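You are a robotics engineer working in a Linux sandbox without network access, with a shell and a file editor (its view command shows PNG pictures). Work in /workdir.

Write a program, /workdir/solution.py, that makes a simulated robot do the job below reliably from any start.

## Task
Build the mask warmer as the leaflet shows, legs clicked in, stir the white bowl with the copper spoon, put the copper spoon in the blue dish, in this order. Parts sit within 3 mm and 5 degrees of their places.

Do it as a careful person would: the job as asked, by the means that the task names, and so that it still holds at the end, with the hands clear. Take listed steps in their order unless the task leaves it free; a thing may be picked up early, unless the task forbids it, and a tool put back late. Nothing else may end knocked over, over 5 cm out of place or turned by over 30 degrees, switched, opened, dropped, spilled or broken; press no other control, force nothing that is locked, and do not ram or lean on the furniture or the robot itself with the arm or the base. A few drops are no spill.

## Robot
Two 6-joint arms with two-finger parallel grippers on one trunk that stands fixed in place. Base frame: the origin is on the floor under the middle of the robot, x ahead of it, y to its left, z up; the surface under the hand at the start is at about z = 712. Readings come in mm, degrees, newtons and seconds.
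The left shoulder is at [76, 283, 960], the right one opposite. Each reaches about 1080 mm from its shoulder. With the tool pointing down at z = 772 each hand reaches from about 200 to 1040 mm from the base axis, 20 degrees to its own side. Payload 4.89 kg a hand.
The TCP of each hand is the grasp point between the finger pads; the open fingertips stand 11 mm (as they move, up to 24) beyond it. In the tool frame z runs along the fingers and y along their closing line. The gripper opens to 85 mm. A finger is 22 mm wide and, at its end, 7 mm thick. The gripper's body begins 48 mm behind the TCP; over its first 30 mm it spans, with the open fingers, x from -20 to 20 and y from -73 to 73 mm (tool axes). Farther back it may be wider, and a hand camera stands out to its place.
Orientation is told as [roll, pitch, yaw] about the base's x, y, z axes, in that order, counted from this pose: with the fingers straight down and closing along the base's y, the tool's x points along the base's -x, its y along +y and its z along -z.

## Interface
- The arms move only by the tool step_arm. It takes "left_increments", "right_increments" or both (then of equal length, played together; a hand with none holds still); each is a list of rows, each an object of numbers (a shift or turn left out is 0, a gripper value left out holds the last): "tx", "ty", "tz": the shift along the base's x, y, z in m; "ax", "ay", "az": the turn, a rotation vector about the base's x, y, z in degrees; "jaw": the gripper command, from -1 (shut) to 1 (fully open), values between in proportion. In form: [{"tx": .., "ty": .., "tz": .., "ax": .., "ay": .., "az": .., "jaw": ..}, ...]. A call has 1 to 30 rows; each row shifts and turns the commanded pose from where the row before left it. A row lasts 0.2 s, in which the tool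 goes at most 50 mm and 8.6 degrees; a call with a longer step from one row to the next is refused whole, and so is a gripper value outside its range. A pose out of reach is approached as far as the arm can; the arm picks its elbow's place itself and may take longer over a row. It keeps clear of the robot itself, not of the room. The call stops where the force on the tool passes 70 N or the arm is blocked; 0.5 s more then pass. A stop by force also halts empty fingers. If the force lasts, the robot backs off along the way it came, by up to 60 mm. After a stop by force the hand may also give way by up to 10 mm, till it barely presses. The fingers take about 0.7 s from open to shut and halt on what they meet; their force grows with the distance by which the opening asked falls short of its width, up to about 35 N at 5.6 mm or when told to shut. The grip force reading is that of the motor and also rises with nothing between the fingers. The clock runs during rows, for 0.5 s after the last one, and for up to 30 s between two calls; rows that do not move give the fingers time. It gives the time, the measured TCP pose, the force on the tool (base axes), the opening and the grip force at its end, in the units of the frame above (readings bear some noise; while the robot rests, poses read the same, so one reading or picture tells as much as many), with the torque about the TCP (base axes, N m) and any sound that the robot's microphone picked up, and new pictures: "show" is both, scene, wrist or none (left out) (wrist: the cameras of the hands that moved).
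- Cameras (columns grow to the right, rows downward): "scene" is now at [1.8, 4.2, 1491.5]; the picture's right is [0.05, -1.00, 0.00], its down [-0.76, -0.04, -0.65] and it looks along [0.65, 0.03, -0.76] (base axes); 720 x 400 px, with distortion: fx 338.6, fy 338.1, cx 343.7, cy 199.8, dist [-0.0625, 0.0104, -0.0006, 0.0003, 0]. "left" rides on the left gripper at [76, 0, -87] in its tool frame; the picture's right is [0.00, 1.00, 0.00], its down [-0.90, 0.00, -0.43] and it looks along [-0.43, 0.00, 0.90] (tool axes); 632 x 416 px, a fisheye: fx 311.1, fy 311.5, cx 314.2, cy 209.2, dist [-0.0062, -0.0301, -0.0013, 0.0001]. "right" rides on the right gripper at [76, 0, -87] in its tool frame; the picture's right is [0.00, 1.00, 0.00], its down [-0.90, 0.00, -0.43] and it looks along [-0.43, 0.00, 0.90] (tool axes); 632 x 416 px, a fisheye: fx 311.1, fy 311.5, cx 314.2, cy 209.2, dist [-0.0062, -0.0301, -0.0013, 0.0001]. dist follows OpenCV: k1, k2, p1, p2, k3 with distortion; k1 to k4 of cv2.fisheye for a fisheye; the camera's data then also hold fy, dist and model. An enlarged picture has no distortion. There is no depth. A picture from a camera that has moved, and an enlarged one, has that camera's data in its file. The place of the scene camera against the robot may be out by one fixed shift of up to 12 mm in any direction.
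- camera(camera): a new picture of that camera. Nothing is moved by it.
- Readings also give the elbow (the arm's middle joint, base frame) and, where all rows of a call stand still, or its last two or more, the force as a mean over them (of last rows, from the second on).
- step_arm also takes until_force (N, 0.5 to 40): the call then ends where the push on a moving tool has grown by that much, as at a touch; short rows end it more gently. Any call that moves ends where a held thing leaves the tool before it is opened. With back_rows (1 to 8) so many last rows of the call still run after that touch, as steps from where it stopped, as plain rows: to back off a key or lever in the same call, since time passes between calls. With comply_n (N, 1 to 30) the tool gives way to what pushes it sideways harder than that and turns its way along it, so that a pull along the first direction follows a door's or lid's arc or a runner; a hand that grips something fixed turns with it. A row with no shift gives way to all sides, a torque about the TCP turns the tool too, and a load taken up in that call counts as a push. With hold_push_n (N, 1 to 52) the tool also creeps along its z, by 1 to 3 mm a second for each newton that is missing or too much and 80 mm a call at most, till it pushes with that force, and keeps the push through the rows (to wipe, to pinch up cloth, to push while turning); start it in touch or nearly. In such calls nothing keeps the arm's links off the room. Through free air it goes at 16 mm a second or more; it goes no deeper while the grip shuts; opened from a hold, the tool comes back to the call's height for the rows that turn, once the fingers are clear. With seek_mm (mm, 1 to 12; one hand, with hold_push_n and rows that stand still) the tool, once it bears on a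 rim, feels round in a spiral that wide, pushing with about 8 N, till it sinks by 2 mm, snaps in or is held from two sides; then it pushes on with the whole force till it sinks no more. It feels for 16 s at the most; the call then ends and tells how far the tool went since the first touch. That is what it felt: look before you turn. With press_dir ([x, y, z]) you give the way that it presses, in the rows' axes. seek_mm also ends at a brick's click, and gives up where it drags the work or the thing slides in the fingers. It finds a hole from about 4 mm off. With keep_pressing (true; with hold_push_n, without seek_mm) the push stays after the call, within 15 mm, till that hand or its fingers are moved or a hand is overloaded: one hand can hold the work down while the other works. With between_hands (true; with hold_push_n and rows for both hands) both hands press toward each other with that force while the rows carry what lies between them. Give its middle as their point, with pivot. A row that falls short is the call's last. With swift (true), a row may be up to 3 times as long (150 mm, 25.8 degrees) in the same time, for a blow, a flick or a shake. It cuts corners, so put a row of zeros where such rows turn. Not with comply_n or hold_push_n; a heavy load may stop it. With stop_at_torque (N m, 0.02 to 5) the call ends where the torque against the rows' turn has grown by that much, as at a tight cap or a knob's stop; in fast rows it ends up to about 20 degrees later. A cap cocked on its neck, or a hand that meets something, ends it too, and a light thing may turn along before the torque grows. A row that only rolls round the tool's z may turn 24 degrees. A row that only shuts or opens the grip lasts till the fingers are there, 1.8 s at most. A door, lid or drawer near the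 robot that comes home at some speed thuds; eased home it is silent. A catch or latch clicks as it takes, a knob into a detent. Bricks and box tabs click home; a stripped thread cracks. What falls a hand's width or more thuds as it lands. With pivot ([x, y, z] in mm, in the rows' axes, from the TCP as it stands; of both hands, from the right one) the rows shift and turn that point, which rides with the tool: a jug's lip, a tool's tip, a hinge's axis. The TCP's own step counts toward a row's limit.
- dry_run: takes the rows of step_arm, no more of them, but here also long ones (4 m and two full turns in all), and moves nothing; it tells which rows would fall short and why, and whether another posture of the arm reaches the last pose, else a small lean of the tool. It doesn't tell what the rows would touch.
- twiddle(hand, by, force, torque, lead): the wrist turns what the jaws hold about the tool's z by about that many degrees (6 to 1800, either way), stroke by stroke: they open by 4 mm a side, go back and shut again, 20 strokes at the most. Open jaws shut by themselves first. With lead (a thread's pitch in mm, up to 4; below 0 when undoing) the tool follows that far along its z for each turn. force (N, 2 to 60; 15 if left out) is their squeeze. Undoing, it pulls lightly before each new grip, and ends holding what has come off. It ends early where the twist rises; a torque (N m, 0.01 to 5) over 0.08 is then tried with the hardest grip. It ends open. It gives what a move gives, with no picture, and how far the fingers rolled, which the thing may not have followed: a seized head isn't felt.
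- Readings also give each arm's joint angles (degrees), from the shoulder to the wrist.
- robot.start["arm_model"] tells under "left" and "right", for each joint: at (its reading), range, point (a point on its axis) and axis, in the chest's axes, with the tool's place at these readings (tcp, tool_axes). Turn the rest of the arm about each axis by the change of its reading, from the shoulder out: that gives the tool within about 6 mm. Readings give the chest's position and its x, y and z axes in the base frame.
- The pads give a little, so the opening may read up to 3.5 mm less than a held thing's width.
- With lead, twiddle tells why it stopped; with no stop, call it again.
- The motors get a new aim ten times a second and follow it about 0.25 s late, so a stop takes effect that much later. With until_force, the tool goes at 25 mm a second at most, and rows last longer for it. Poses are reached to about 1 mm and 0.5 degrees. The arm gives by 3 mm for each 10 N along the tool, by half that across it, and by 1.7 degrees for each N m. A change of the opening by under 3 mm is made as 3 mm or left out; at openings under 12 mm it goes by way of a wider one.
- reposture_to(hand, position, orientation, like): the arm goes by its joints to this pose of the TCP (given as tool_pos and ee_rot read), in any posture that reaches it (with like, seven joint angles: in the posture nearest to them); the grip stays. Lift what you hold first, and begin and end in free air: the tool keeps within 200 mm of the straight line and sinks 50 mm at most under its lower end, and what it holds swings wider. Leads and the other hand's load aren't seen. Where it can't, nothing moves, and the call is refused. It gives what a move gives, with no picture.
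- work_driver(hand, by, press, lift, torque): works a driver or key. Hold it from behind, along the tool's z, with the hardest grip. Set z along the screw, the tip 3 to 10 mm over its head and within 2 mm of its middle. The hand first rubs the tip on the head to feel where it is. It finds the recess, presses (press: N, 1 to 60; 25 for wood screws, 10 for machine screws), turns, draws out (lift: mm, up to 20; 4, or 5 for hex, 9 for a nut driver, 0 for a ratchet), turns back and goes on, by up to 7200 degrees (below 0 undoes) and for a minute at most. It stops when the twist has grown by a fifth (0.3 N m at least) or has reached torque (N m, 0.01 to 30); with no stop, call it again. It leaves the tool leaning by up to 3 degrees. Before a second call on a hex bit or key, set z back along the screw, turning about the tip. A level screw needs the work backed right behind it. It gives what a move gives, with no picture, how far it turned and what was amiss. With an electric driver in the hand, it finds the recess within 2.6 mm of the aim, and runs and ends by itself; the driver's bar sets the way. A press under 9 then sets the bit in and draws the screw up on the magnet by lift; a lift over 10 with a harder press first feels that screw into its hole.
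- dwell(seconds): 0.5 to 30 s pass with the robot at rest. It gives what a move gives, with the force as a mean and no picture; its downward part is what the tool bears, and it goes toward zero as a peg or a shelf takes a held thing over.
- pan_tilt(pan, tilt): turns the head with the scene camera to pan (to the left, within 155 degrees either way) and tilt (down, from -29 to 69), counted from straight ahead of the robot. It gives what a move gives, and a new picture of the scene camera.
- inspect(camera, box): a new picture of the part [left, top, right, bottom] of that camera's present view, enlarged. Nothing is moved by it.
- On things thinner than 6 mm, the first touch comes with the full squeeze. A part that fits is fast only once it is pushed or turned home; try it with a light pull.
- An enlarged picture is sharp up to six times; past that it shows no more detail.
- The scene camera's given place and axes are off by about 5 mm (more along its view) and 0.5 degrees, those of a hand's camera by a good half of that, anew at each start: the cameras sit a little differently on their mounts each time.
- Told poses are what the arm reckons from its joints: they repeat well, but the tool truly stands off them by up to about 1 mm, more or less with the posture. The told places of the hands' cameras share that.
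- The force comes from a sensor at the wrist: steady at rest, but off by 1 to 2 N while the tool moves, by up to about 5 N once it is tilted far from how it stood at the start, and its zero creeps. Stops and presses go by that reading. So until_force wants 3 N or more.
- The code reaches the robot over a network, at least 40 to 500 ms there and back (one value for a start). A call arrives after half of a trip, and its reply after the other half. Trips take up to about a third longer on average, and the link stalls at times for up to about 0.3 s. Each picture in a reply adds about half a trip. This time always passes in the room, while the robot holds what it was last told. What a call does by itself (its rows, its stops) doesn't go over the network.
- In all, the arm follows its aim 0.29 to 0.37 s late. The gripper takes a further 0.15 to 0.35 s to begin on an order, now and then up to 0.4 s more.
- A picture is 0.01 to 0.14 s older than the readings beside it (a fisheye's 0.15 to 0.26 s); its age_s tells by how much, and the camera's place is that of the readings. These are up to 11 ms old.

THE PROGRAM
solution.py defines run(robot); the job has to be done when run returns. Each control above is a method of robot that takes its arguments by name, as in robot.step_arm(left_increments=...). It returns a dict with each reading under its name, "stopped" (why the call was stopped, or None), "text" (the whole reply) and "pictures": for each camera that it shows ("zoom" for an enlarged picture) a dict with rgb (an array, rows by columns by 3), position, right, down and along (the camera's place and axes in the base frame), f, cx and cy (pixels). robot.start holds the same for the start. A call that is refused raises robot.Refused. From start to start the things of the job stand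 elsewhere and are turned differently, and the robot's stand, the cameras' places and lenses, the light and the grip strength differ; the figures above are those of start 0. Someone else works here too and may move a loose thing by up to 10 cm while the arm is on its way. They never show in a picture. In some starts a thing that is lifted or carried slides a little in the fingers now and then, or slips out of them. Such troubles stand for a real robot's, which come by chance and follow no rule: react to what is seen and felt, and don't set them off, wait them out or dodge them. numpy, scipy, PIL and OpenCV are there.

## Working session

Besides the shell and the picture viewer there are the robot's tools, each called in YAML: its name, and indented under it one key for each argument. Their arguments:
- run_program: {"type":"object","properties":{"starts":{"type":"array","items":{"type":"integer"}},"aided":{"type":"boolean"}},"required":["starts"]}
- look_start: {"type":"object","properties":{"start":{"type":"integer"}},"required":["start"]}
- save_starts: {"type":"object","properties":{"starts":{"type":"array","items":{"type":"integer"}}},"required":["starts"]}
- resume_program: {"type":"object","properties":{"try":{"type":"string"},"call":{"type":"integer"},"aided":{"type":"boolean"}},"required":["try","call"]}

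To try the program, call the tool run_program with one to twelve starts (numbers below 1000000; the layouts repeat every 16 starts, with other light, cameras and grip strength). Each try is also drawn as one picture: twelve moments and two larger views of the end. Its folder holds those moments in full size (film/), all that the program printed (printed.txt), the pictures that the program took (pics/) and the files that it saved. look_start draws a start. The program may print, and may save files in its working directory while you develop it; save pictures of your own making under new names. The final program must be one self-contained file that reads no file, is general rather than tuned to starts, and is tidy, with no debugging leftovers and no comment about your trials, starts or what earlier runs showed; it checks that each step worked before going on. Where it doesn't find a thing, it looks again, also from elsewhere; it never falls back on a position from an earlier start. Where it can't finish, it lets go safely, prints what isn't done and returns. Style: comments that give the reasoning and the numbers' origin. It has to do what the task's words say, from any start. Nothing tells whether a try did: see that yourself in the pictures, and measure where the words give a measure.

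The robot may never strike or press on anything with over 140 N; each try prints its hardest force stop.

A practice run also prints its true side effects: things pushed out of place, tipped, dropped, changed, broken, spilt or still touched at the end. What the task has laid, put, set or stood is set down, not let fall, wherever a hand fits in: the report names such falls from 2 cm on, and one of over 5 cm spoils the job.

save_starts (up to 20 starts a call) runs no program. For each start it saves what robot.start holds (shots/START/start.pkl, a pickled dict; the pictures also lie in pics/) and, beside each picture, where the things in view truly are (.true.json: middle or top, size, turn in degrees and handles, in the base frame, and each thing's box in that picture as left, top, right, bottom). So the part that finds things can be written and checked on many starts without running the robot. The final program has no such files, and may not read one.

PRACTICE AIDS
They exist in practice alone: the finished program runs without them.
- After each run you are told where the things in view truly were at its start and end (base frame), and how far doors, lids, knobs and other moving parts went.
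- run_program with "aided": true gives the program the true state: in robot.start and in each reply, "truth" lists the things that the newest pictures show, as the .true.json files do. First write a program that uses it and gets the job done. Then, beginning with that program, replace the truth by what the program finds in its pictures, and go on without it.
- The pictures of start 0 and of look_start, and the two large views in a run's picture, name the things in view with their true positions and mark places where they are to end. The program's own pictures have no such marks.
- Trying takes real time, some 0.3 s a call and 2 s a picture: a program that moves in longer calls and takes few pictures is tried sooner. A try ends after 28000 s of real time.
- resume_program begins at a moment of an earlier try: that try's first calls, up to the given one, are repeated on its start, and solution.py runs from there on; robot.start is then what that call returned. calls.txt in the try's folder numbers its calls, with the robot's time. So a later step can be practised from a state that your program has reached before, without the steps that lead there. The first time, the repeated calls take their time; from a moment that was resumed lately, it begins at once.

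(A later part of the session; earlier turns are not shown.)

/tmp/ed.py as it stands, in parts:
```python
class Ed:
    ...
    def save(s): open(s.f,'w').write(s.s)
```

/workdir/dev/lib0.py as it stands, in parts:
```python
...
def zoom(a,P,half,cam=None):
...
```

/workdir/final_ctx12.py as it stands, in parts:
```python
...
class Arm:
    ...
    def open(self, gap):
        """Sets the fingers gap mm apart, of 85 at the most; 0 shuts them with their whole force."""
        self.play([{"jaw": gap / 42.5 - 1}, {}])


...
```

View /workdir/runs/068_start198/film.png

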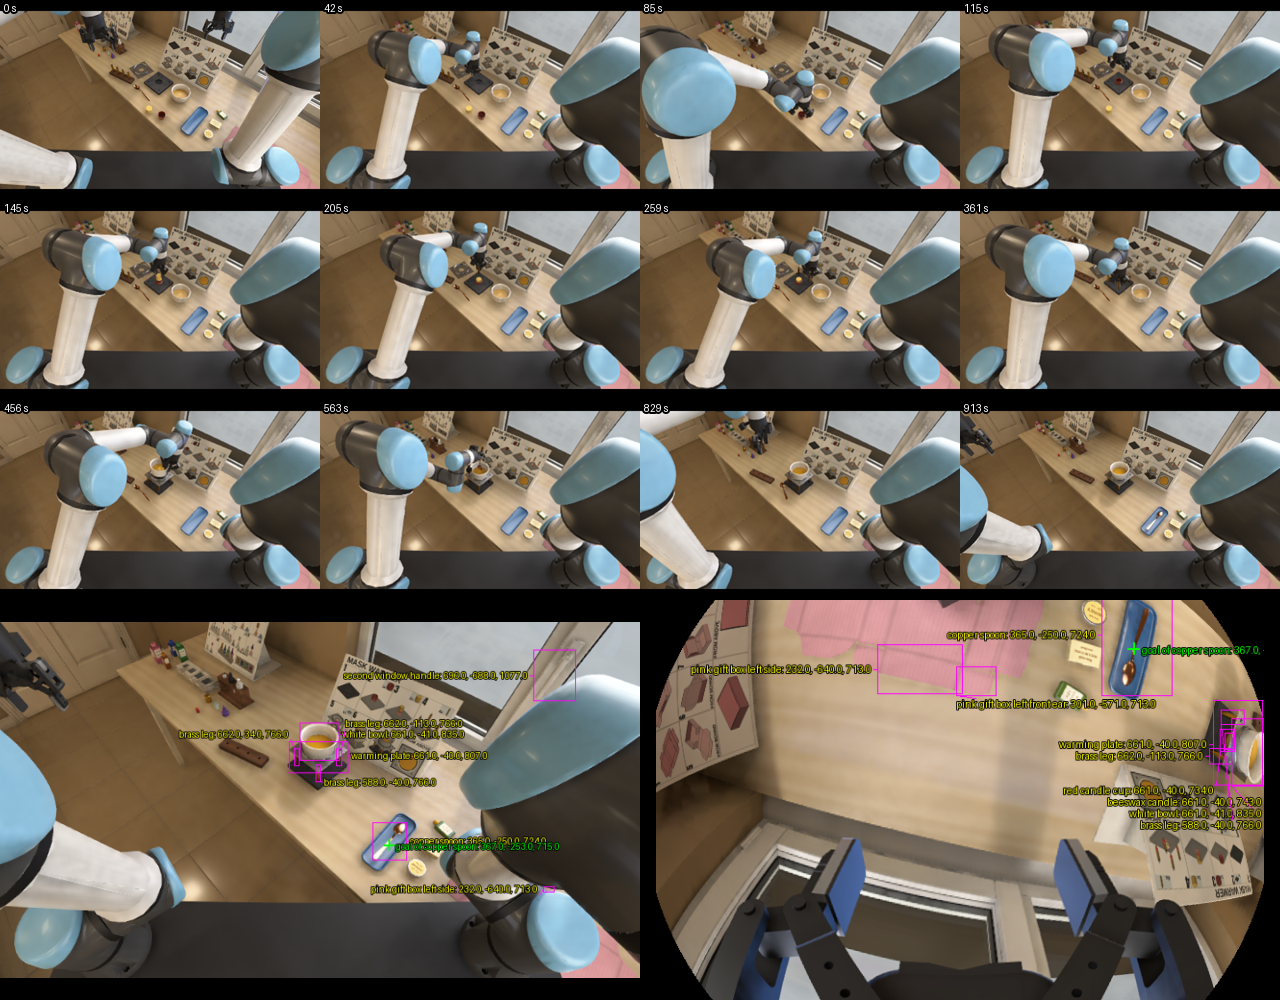

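View /workdir/runs/068_start199/film.png

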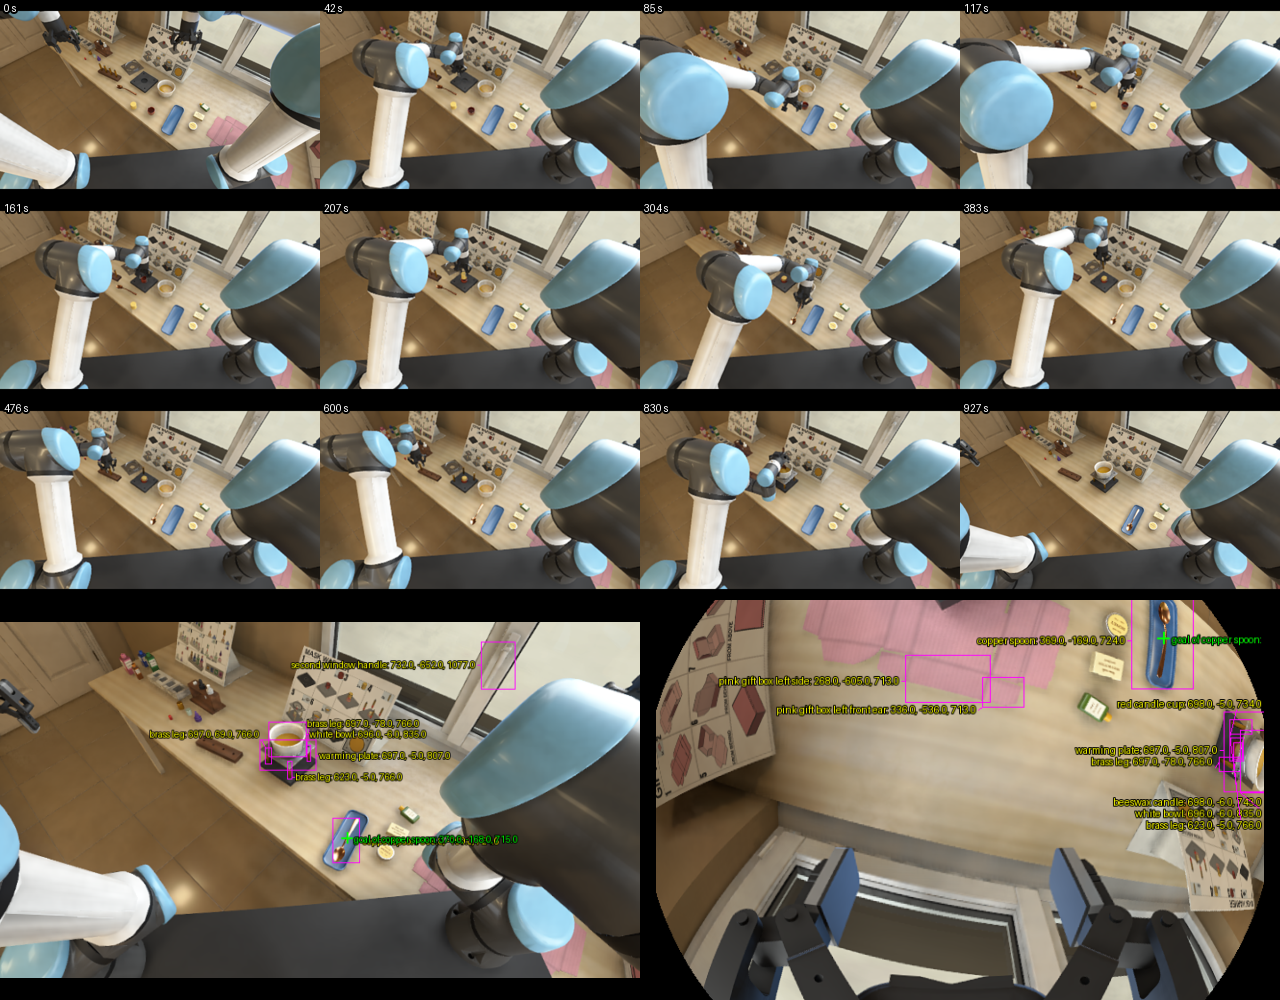

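```bash
cd /workdir; for s in 198 199 206 208; do echo "== $s"; cat runs/068_start$s/printed.txt | tail -30; done
```

```text
== 198
Trouble (lay the spoon in the dish): the spoon has slipped out or turned over
Trouble (lay the spoon in the dish): the spoon has slipped out or turned over
Trouble (lay the spoon in the dish): there is no room to take the spoon
Trouble (lay the spoon in the dish): the fingers did not shut on the spoon
The job is done.
== 199
Trouble (set the cup in the base): the cup is no longer there
Trouble (click in leg 1): the leg has slid down in the fingers
Trouble (click in leg 2): stopped in row 4 (left hand): the held thing left the tool; the commanded pose is now the measured one
The job is done.
== 206
Trouble (set the candle in the cup): stopped in row 10 (left hand): the held thing left the tool; the commanded pose is now the measured one
The job is done.
== 208
Trouble (set the cup in the base): stopped in row 10 (left hand): the held thing left the tool; the commanded pose is now the measured one
The job is done.
```

View /workdir/runs/068_start206/film.png

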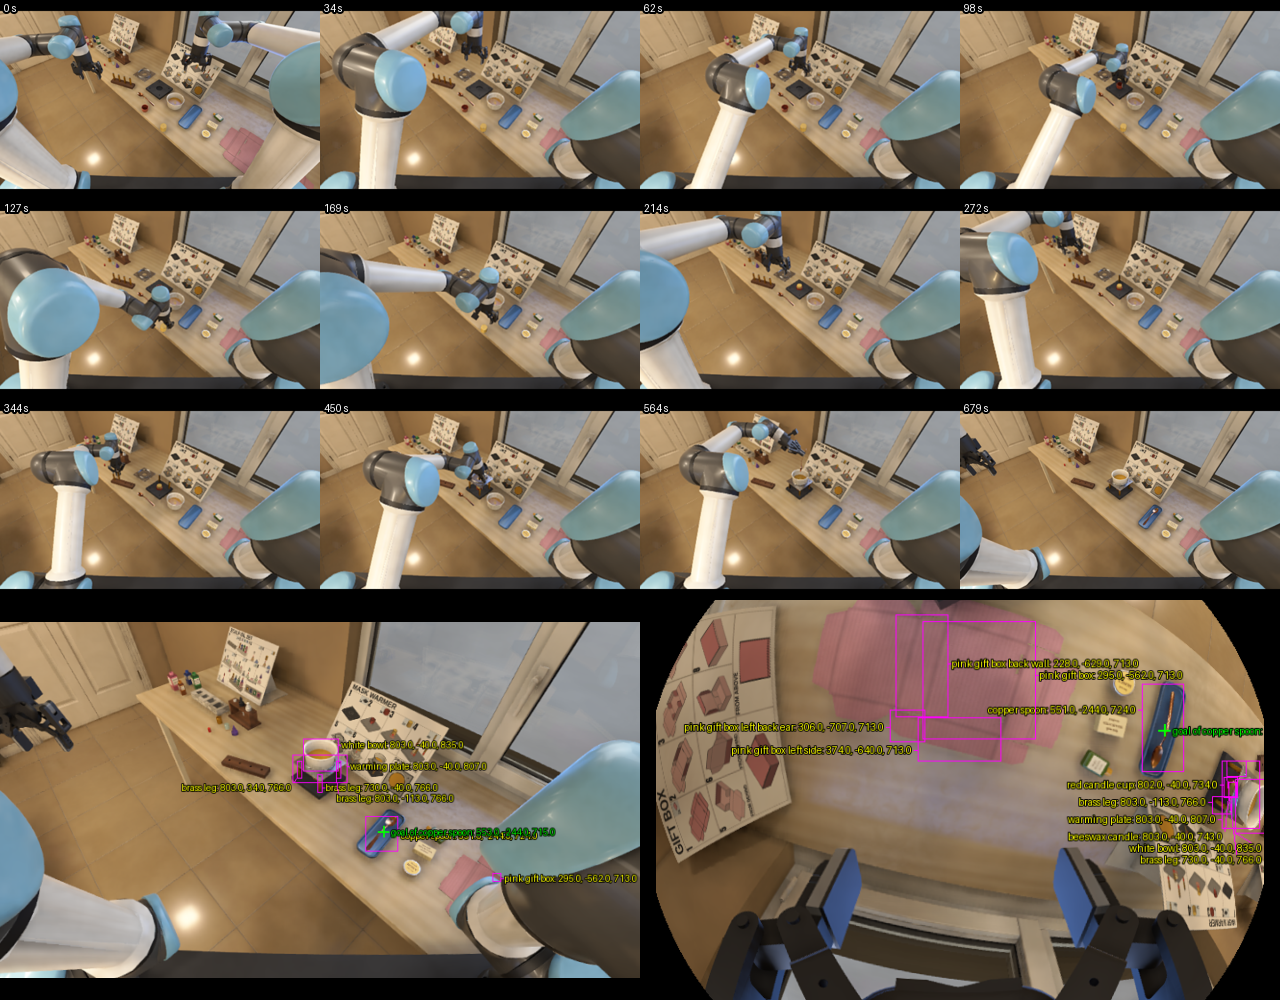

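View /workdir/runs/068_start208/film.png

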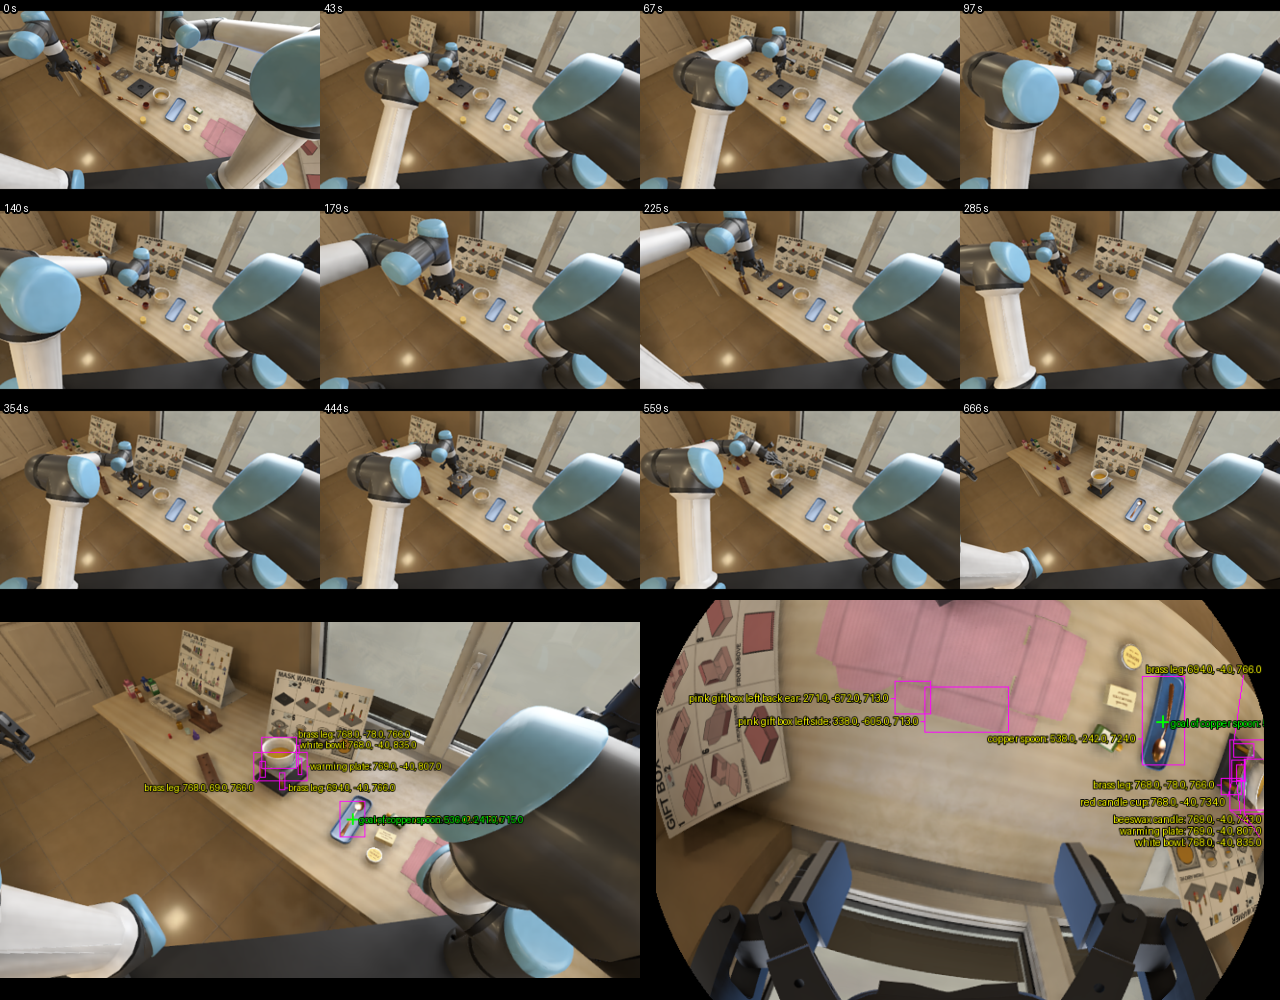

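```bash
cd /workdir; ls runs/068_start208/film; for s in $(seq 197 208); do echo $s $(ls runs/068_start$s/pics/*zoom.png | tail -4 | xargs -n1 basename); done; grep -n "def stir\|def oil\|def .*even\|def .*mixed" solution.py
```

```text
00_0s.png
01_43s.png
02_67s.png
03_97s.png
04_140s.png
05_179s.png
06_225s.png
07_285s.png
08_354s.png
09_444s.png
10_559s.png
11_666s.png
197 311_zoom.png 329_zoom.png 330_zoom.png 344_zoom.png
198 348_zoom.png 351_zoom.png 354_zoom.png 384_zoom.png
199 384_zoom.png 402_zoom.png 403_zoom.png 416_zoom.png
200 320_zoom.png 338_zoom.png 339_zoom.png 354_zoom.png
201 276_zoom.png 294_zoom.png 295_zoom.png 310_zoom.png
202 326_zoom.png 330_zoom.png 332_zoom.png 362_zoom.png
203 269_zoom.png 287_zoom.png 288_zoom.png 302_zoom.png
204 277_zoom.png 296_zoom.png 297_zoom.png 311_zoom.png
205 341_zoom.png 361_zoom.png 362_zoom.png 376_zoom.png
206 296_zoom.png 317_zoom.png 318_zoom.png 332_zoom.png
207 270_zoom.png 289_zoom.png 290_zoom.png 303_zoom.png
208 293_zoom.png 312_zoom.png 313_zoom.png 328_zoom.png
1494:    def mixed(self, bowl):
1503:    def stir(self, spoon, bowl, ring, rest):
```

```bash
cd /workdir; sed -n 1480,1614p solution.py
```

```text
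        # Nearly upright, all of the spoon goes round the bowl's middle. Its tip is 4 mm over the
        # bowl's floor, which is 6.5 mm thick, so that it doesn't drag and turn in the fingers.
        upright = pose((3, 0, 10.5), turn((0, 82, 0))) @ pose(-apply(self.hold.rest, SPOON_SIDE[-1])) @ self.hold.rest
        middle = bowl.pose @ self.seating(Seat(bowl, [T @ upright for T in turns(0, 0, 0)])) @ inv(spoon.local)
        self.travel(raised(middle, 75))
        if self.arm.creep(middle, 4, 4):
            raise Trouble("the spoon did not get down into the bowl")
        # The oil mixes only where the spoon passes several times, so the 20 rounds widen from the middle.
        for done in np.arange(1, 241).reshape(10, 24) / 12:
            radii = np.interp(done, (0, 0.5, 11, 19.5, 20), (0, 10, widest, widest, 0))
            if self.gripping():
                self.arm.follow([pose(turn(360 * n * UP) @ (r, 0, 0)) @ middle for r, n in zip(radii, done)])
        self.arm.move(raised(middle, 75), 12)

    def mixed(self, bowl):
        """Unstirred, drops cover a quarter of the oil; under a tenth of that is taken for none.
        A lamp's reflection looks like a drop, but not from every side."""
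        for roll in (0, 50):
            self.over_oil(bowl, roll)
            if self.specks(bowl) < 0.02:
                return True
        return False

    def stir(self, spoon, bowl, ring, rest):
        """Stirs till the oil looks even. The spoon is taken so that it can also be laid on its rest."""
        def centred():
            """Within the ring's play, and a millimetre for the error of a far picture."""
            return bowl.support is ring.support and norm(bowl.local[:2, 3]) < 3.7

        if self.load is not spoon:
            if not centred():
                self.put_bowl(bowl, ring)
            self.locate(rest.support)
            self.take(spoon, rest)
        self.over_oil(bowl, 0)
        # The bowl is 50 mm in radius and the spoon 33 mm wide, which leaves 33 mm to go round in.
        for widest in (25, 29):
            self.check_load()
            self.go_round(spoon, bowl, widest)
            if self.mixed(bowl) and centred():
                return
            if not centred():
                break
        # The spoon may not sit in the fingers as it is reckoned to, so it is taken anew.
        self.lay_down(*self.origin)
        raise Trouble("the oil is not mixed yet" if centred() else "the bowl has shifted in its ring")

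    # -------------------------------------------------------------- the steps

    def survey(self):
        """Takes both arms out of the head's view, and notes roughly where the parts are."""
        self.idle_arm.move(pose(PARK["right"], tool(-30)))
        overview = self.overview()
        self.things = []
        for shape in (BASE, BLOCK, DISH, BOWL, PLATE, CUP, CANDLE, SPOON):
            self.things.append(Thing(shape, self.guesses(overview, shape)[0]))
        block = self.things[1]
        self.things += [Thing(LEG, block.pose @ flat(*slot, 9), block) for slot in SLOTS]

    def measure(self, base):
        """The base is large, flat and sharp-edged, so it serves to measure the table and the camera."""
        self.locate(base)
        self.feel_table(base)
        self.calibrate(base)

    def recover(self):
        """Gets the hand back into free air after a trouble. A grip that has failed twice is given up."""
        self.arm.ease_off()
        if self.load:
            self.arm.open(0)
        if self.load and self.arm.gap < EMPTY:
            self.load.put(flat(*self.load.middle[:2], self.table), None)
        self.arm.move(raised(self.arm.pose, np.clip(self.safe_height(self.arm.pose) - self.arm.pose[2, 3], 0, 100)), 10)
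        self.mishaps += 1
        if self.load and self.mishaps >= 2:
            self.lay_down(*self.origin)

    def attempt(self, task, step):
        """Tries a step till it works, and tells whether it did. A refused call or a picture that upsets
        the arithmetic is met like any other trouble, so that the hand is never just left where it is."""
        for tries in range(TRIES):
            try:
                if tries:
                    self.recover()
                step()
                return True
            except Exception as trouble:
                print(f"Trouble ({task}): {trouble}")
        return False

    def put_leg(self, legs, base, socket):
        """Fills a socket: with a leg that has fallen, if there is one, or else with the nearest."""
        if not any(leg.support is base and norm(leg.local[:2, 3] - socket) < 20 for leg in legs):
            leg = self.load or min((leg for leg in legs if leg.support is not base),
                                   key=lambda leg: (leg.support is not None, norm(leg.pose[:3, 3] - SHOULDER)))
            self.put(leg, Seat(base, turns(*socket, 9.5), 11))

    def steps(self):
        """The job, in its order. The seats follow from the parts' sizes: the base's recess ends 7 mm over
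        its underside, and the legs' shoulders at 86; the floors of the cup, the plate and the dish are
        4, 5 and 3.5 mm thick."""
        base, _, dish, bowl, plate, cup, candle, spoon, *legs = self.things
        ring = Seat(plate, turns(0, 0, 5), 14, slack=6)
        rest = Seat(dish, [T @ face for T in turns(0, 0, 3.5, 180) for face in (pose(), FACE_DOWN)], 12, slack=8)
        # The far legs go in first, so that the hand need not reach over the others.
        sockets = sorted(SOCKETS, key=lambda s: -norm(apply(base.pose, (*s, 0)) - SHOULDER))
        return [("measure the base", lambda: self.measure(base)),
                ("set the cup in the base", lambda: self.put(cup, Seat(base, turns(0, 0, 7), 13))),
                ("set the candle in the cup", lambda: self.put(candle, Seat(cup, turns(0, 0, 4), 26))),
                ("keep the spoon within reach", lambda: self.make_way(spoon, base, rest)),
                *((f"click in leg {n}", functools.partial(self.put_leg, legs, base, socket))
                  for n, socket in enumerate(sockets, 1)),
                ("lay the plate on the legs", lambda: self.put(plate, Seat(base, turns(0, 0, 86, 90), 12))),
                ("set the bowl in the ring", lambda: self.put_bowl(bowl, ring)),
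                ("stir the bowl", lambda: self.stir(spoon, bowl, ring, rest)),
                ("lay the spoon in the dish", lambda: self.put(spoon, rest)),
                ("check that the warmer still stands", lambda: self.check_seated(bowl, plate))]

    def withdraw(self):
        """Sets down what is still in the hand where it came from, and takes the hand away."""
        if self.load:
            self.lay_down(*self.origin)
        self.travel(pose(PARK["left"], tool(0)))


def run(robot):
    job = Job(robot)
    if not job.attempt("survey the table", job.survey):
        print("Not done: the whole job.")
        return
    steps = job.steps()
    while steps and job.attempt(*steps[0]):
        steps.pop(0)
    job.attempt("take the hand away", job.withdraw)
    print("Not done: " + "; ".join(task for task, _ in steps) + "." if steps else "The job is done.")
```

```bash
cd /workdir; python3 - <<'E'
import glob,os
from PIL import Image, ImageDraw
rows=[]
for s in range(197,209):
    z=sorted(glob.glob(f'runs/068_start{s}/pics/*zoom.png'))
    rows.append((s,z[-7:]))
W,H=170,112
im=Image.new('RGB',(W*7,H*12))
d=ImageDraw.Draw(im)
for i,(s,z) in enumerate(rows):
    for j,f in enumerate(z):
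        im.paste(Image.open(f).convert('RGB').resize((W,H)),(j*W,i*H))
        d.text((j*W+2,i*H+2),f'{s} {os.path.basename(f)[:3]}',fill=(255,255,0))
im.save('/tmp/oil068.png')
E
```

```text
(no output)
```

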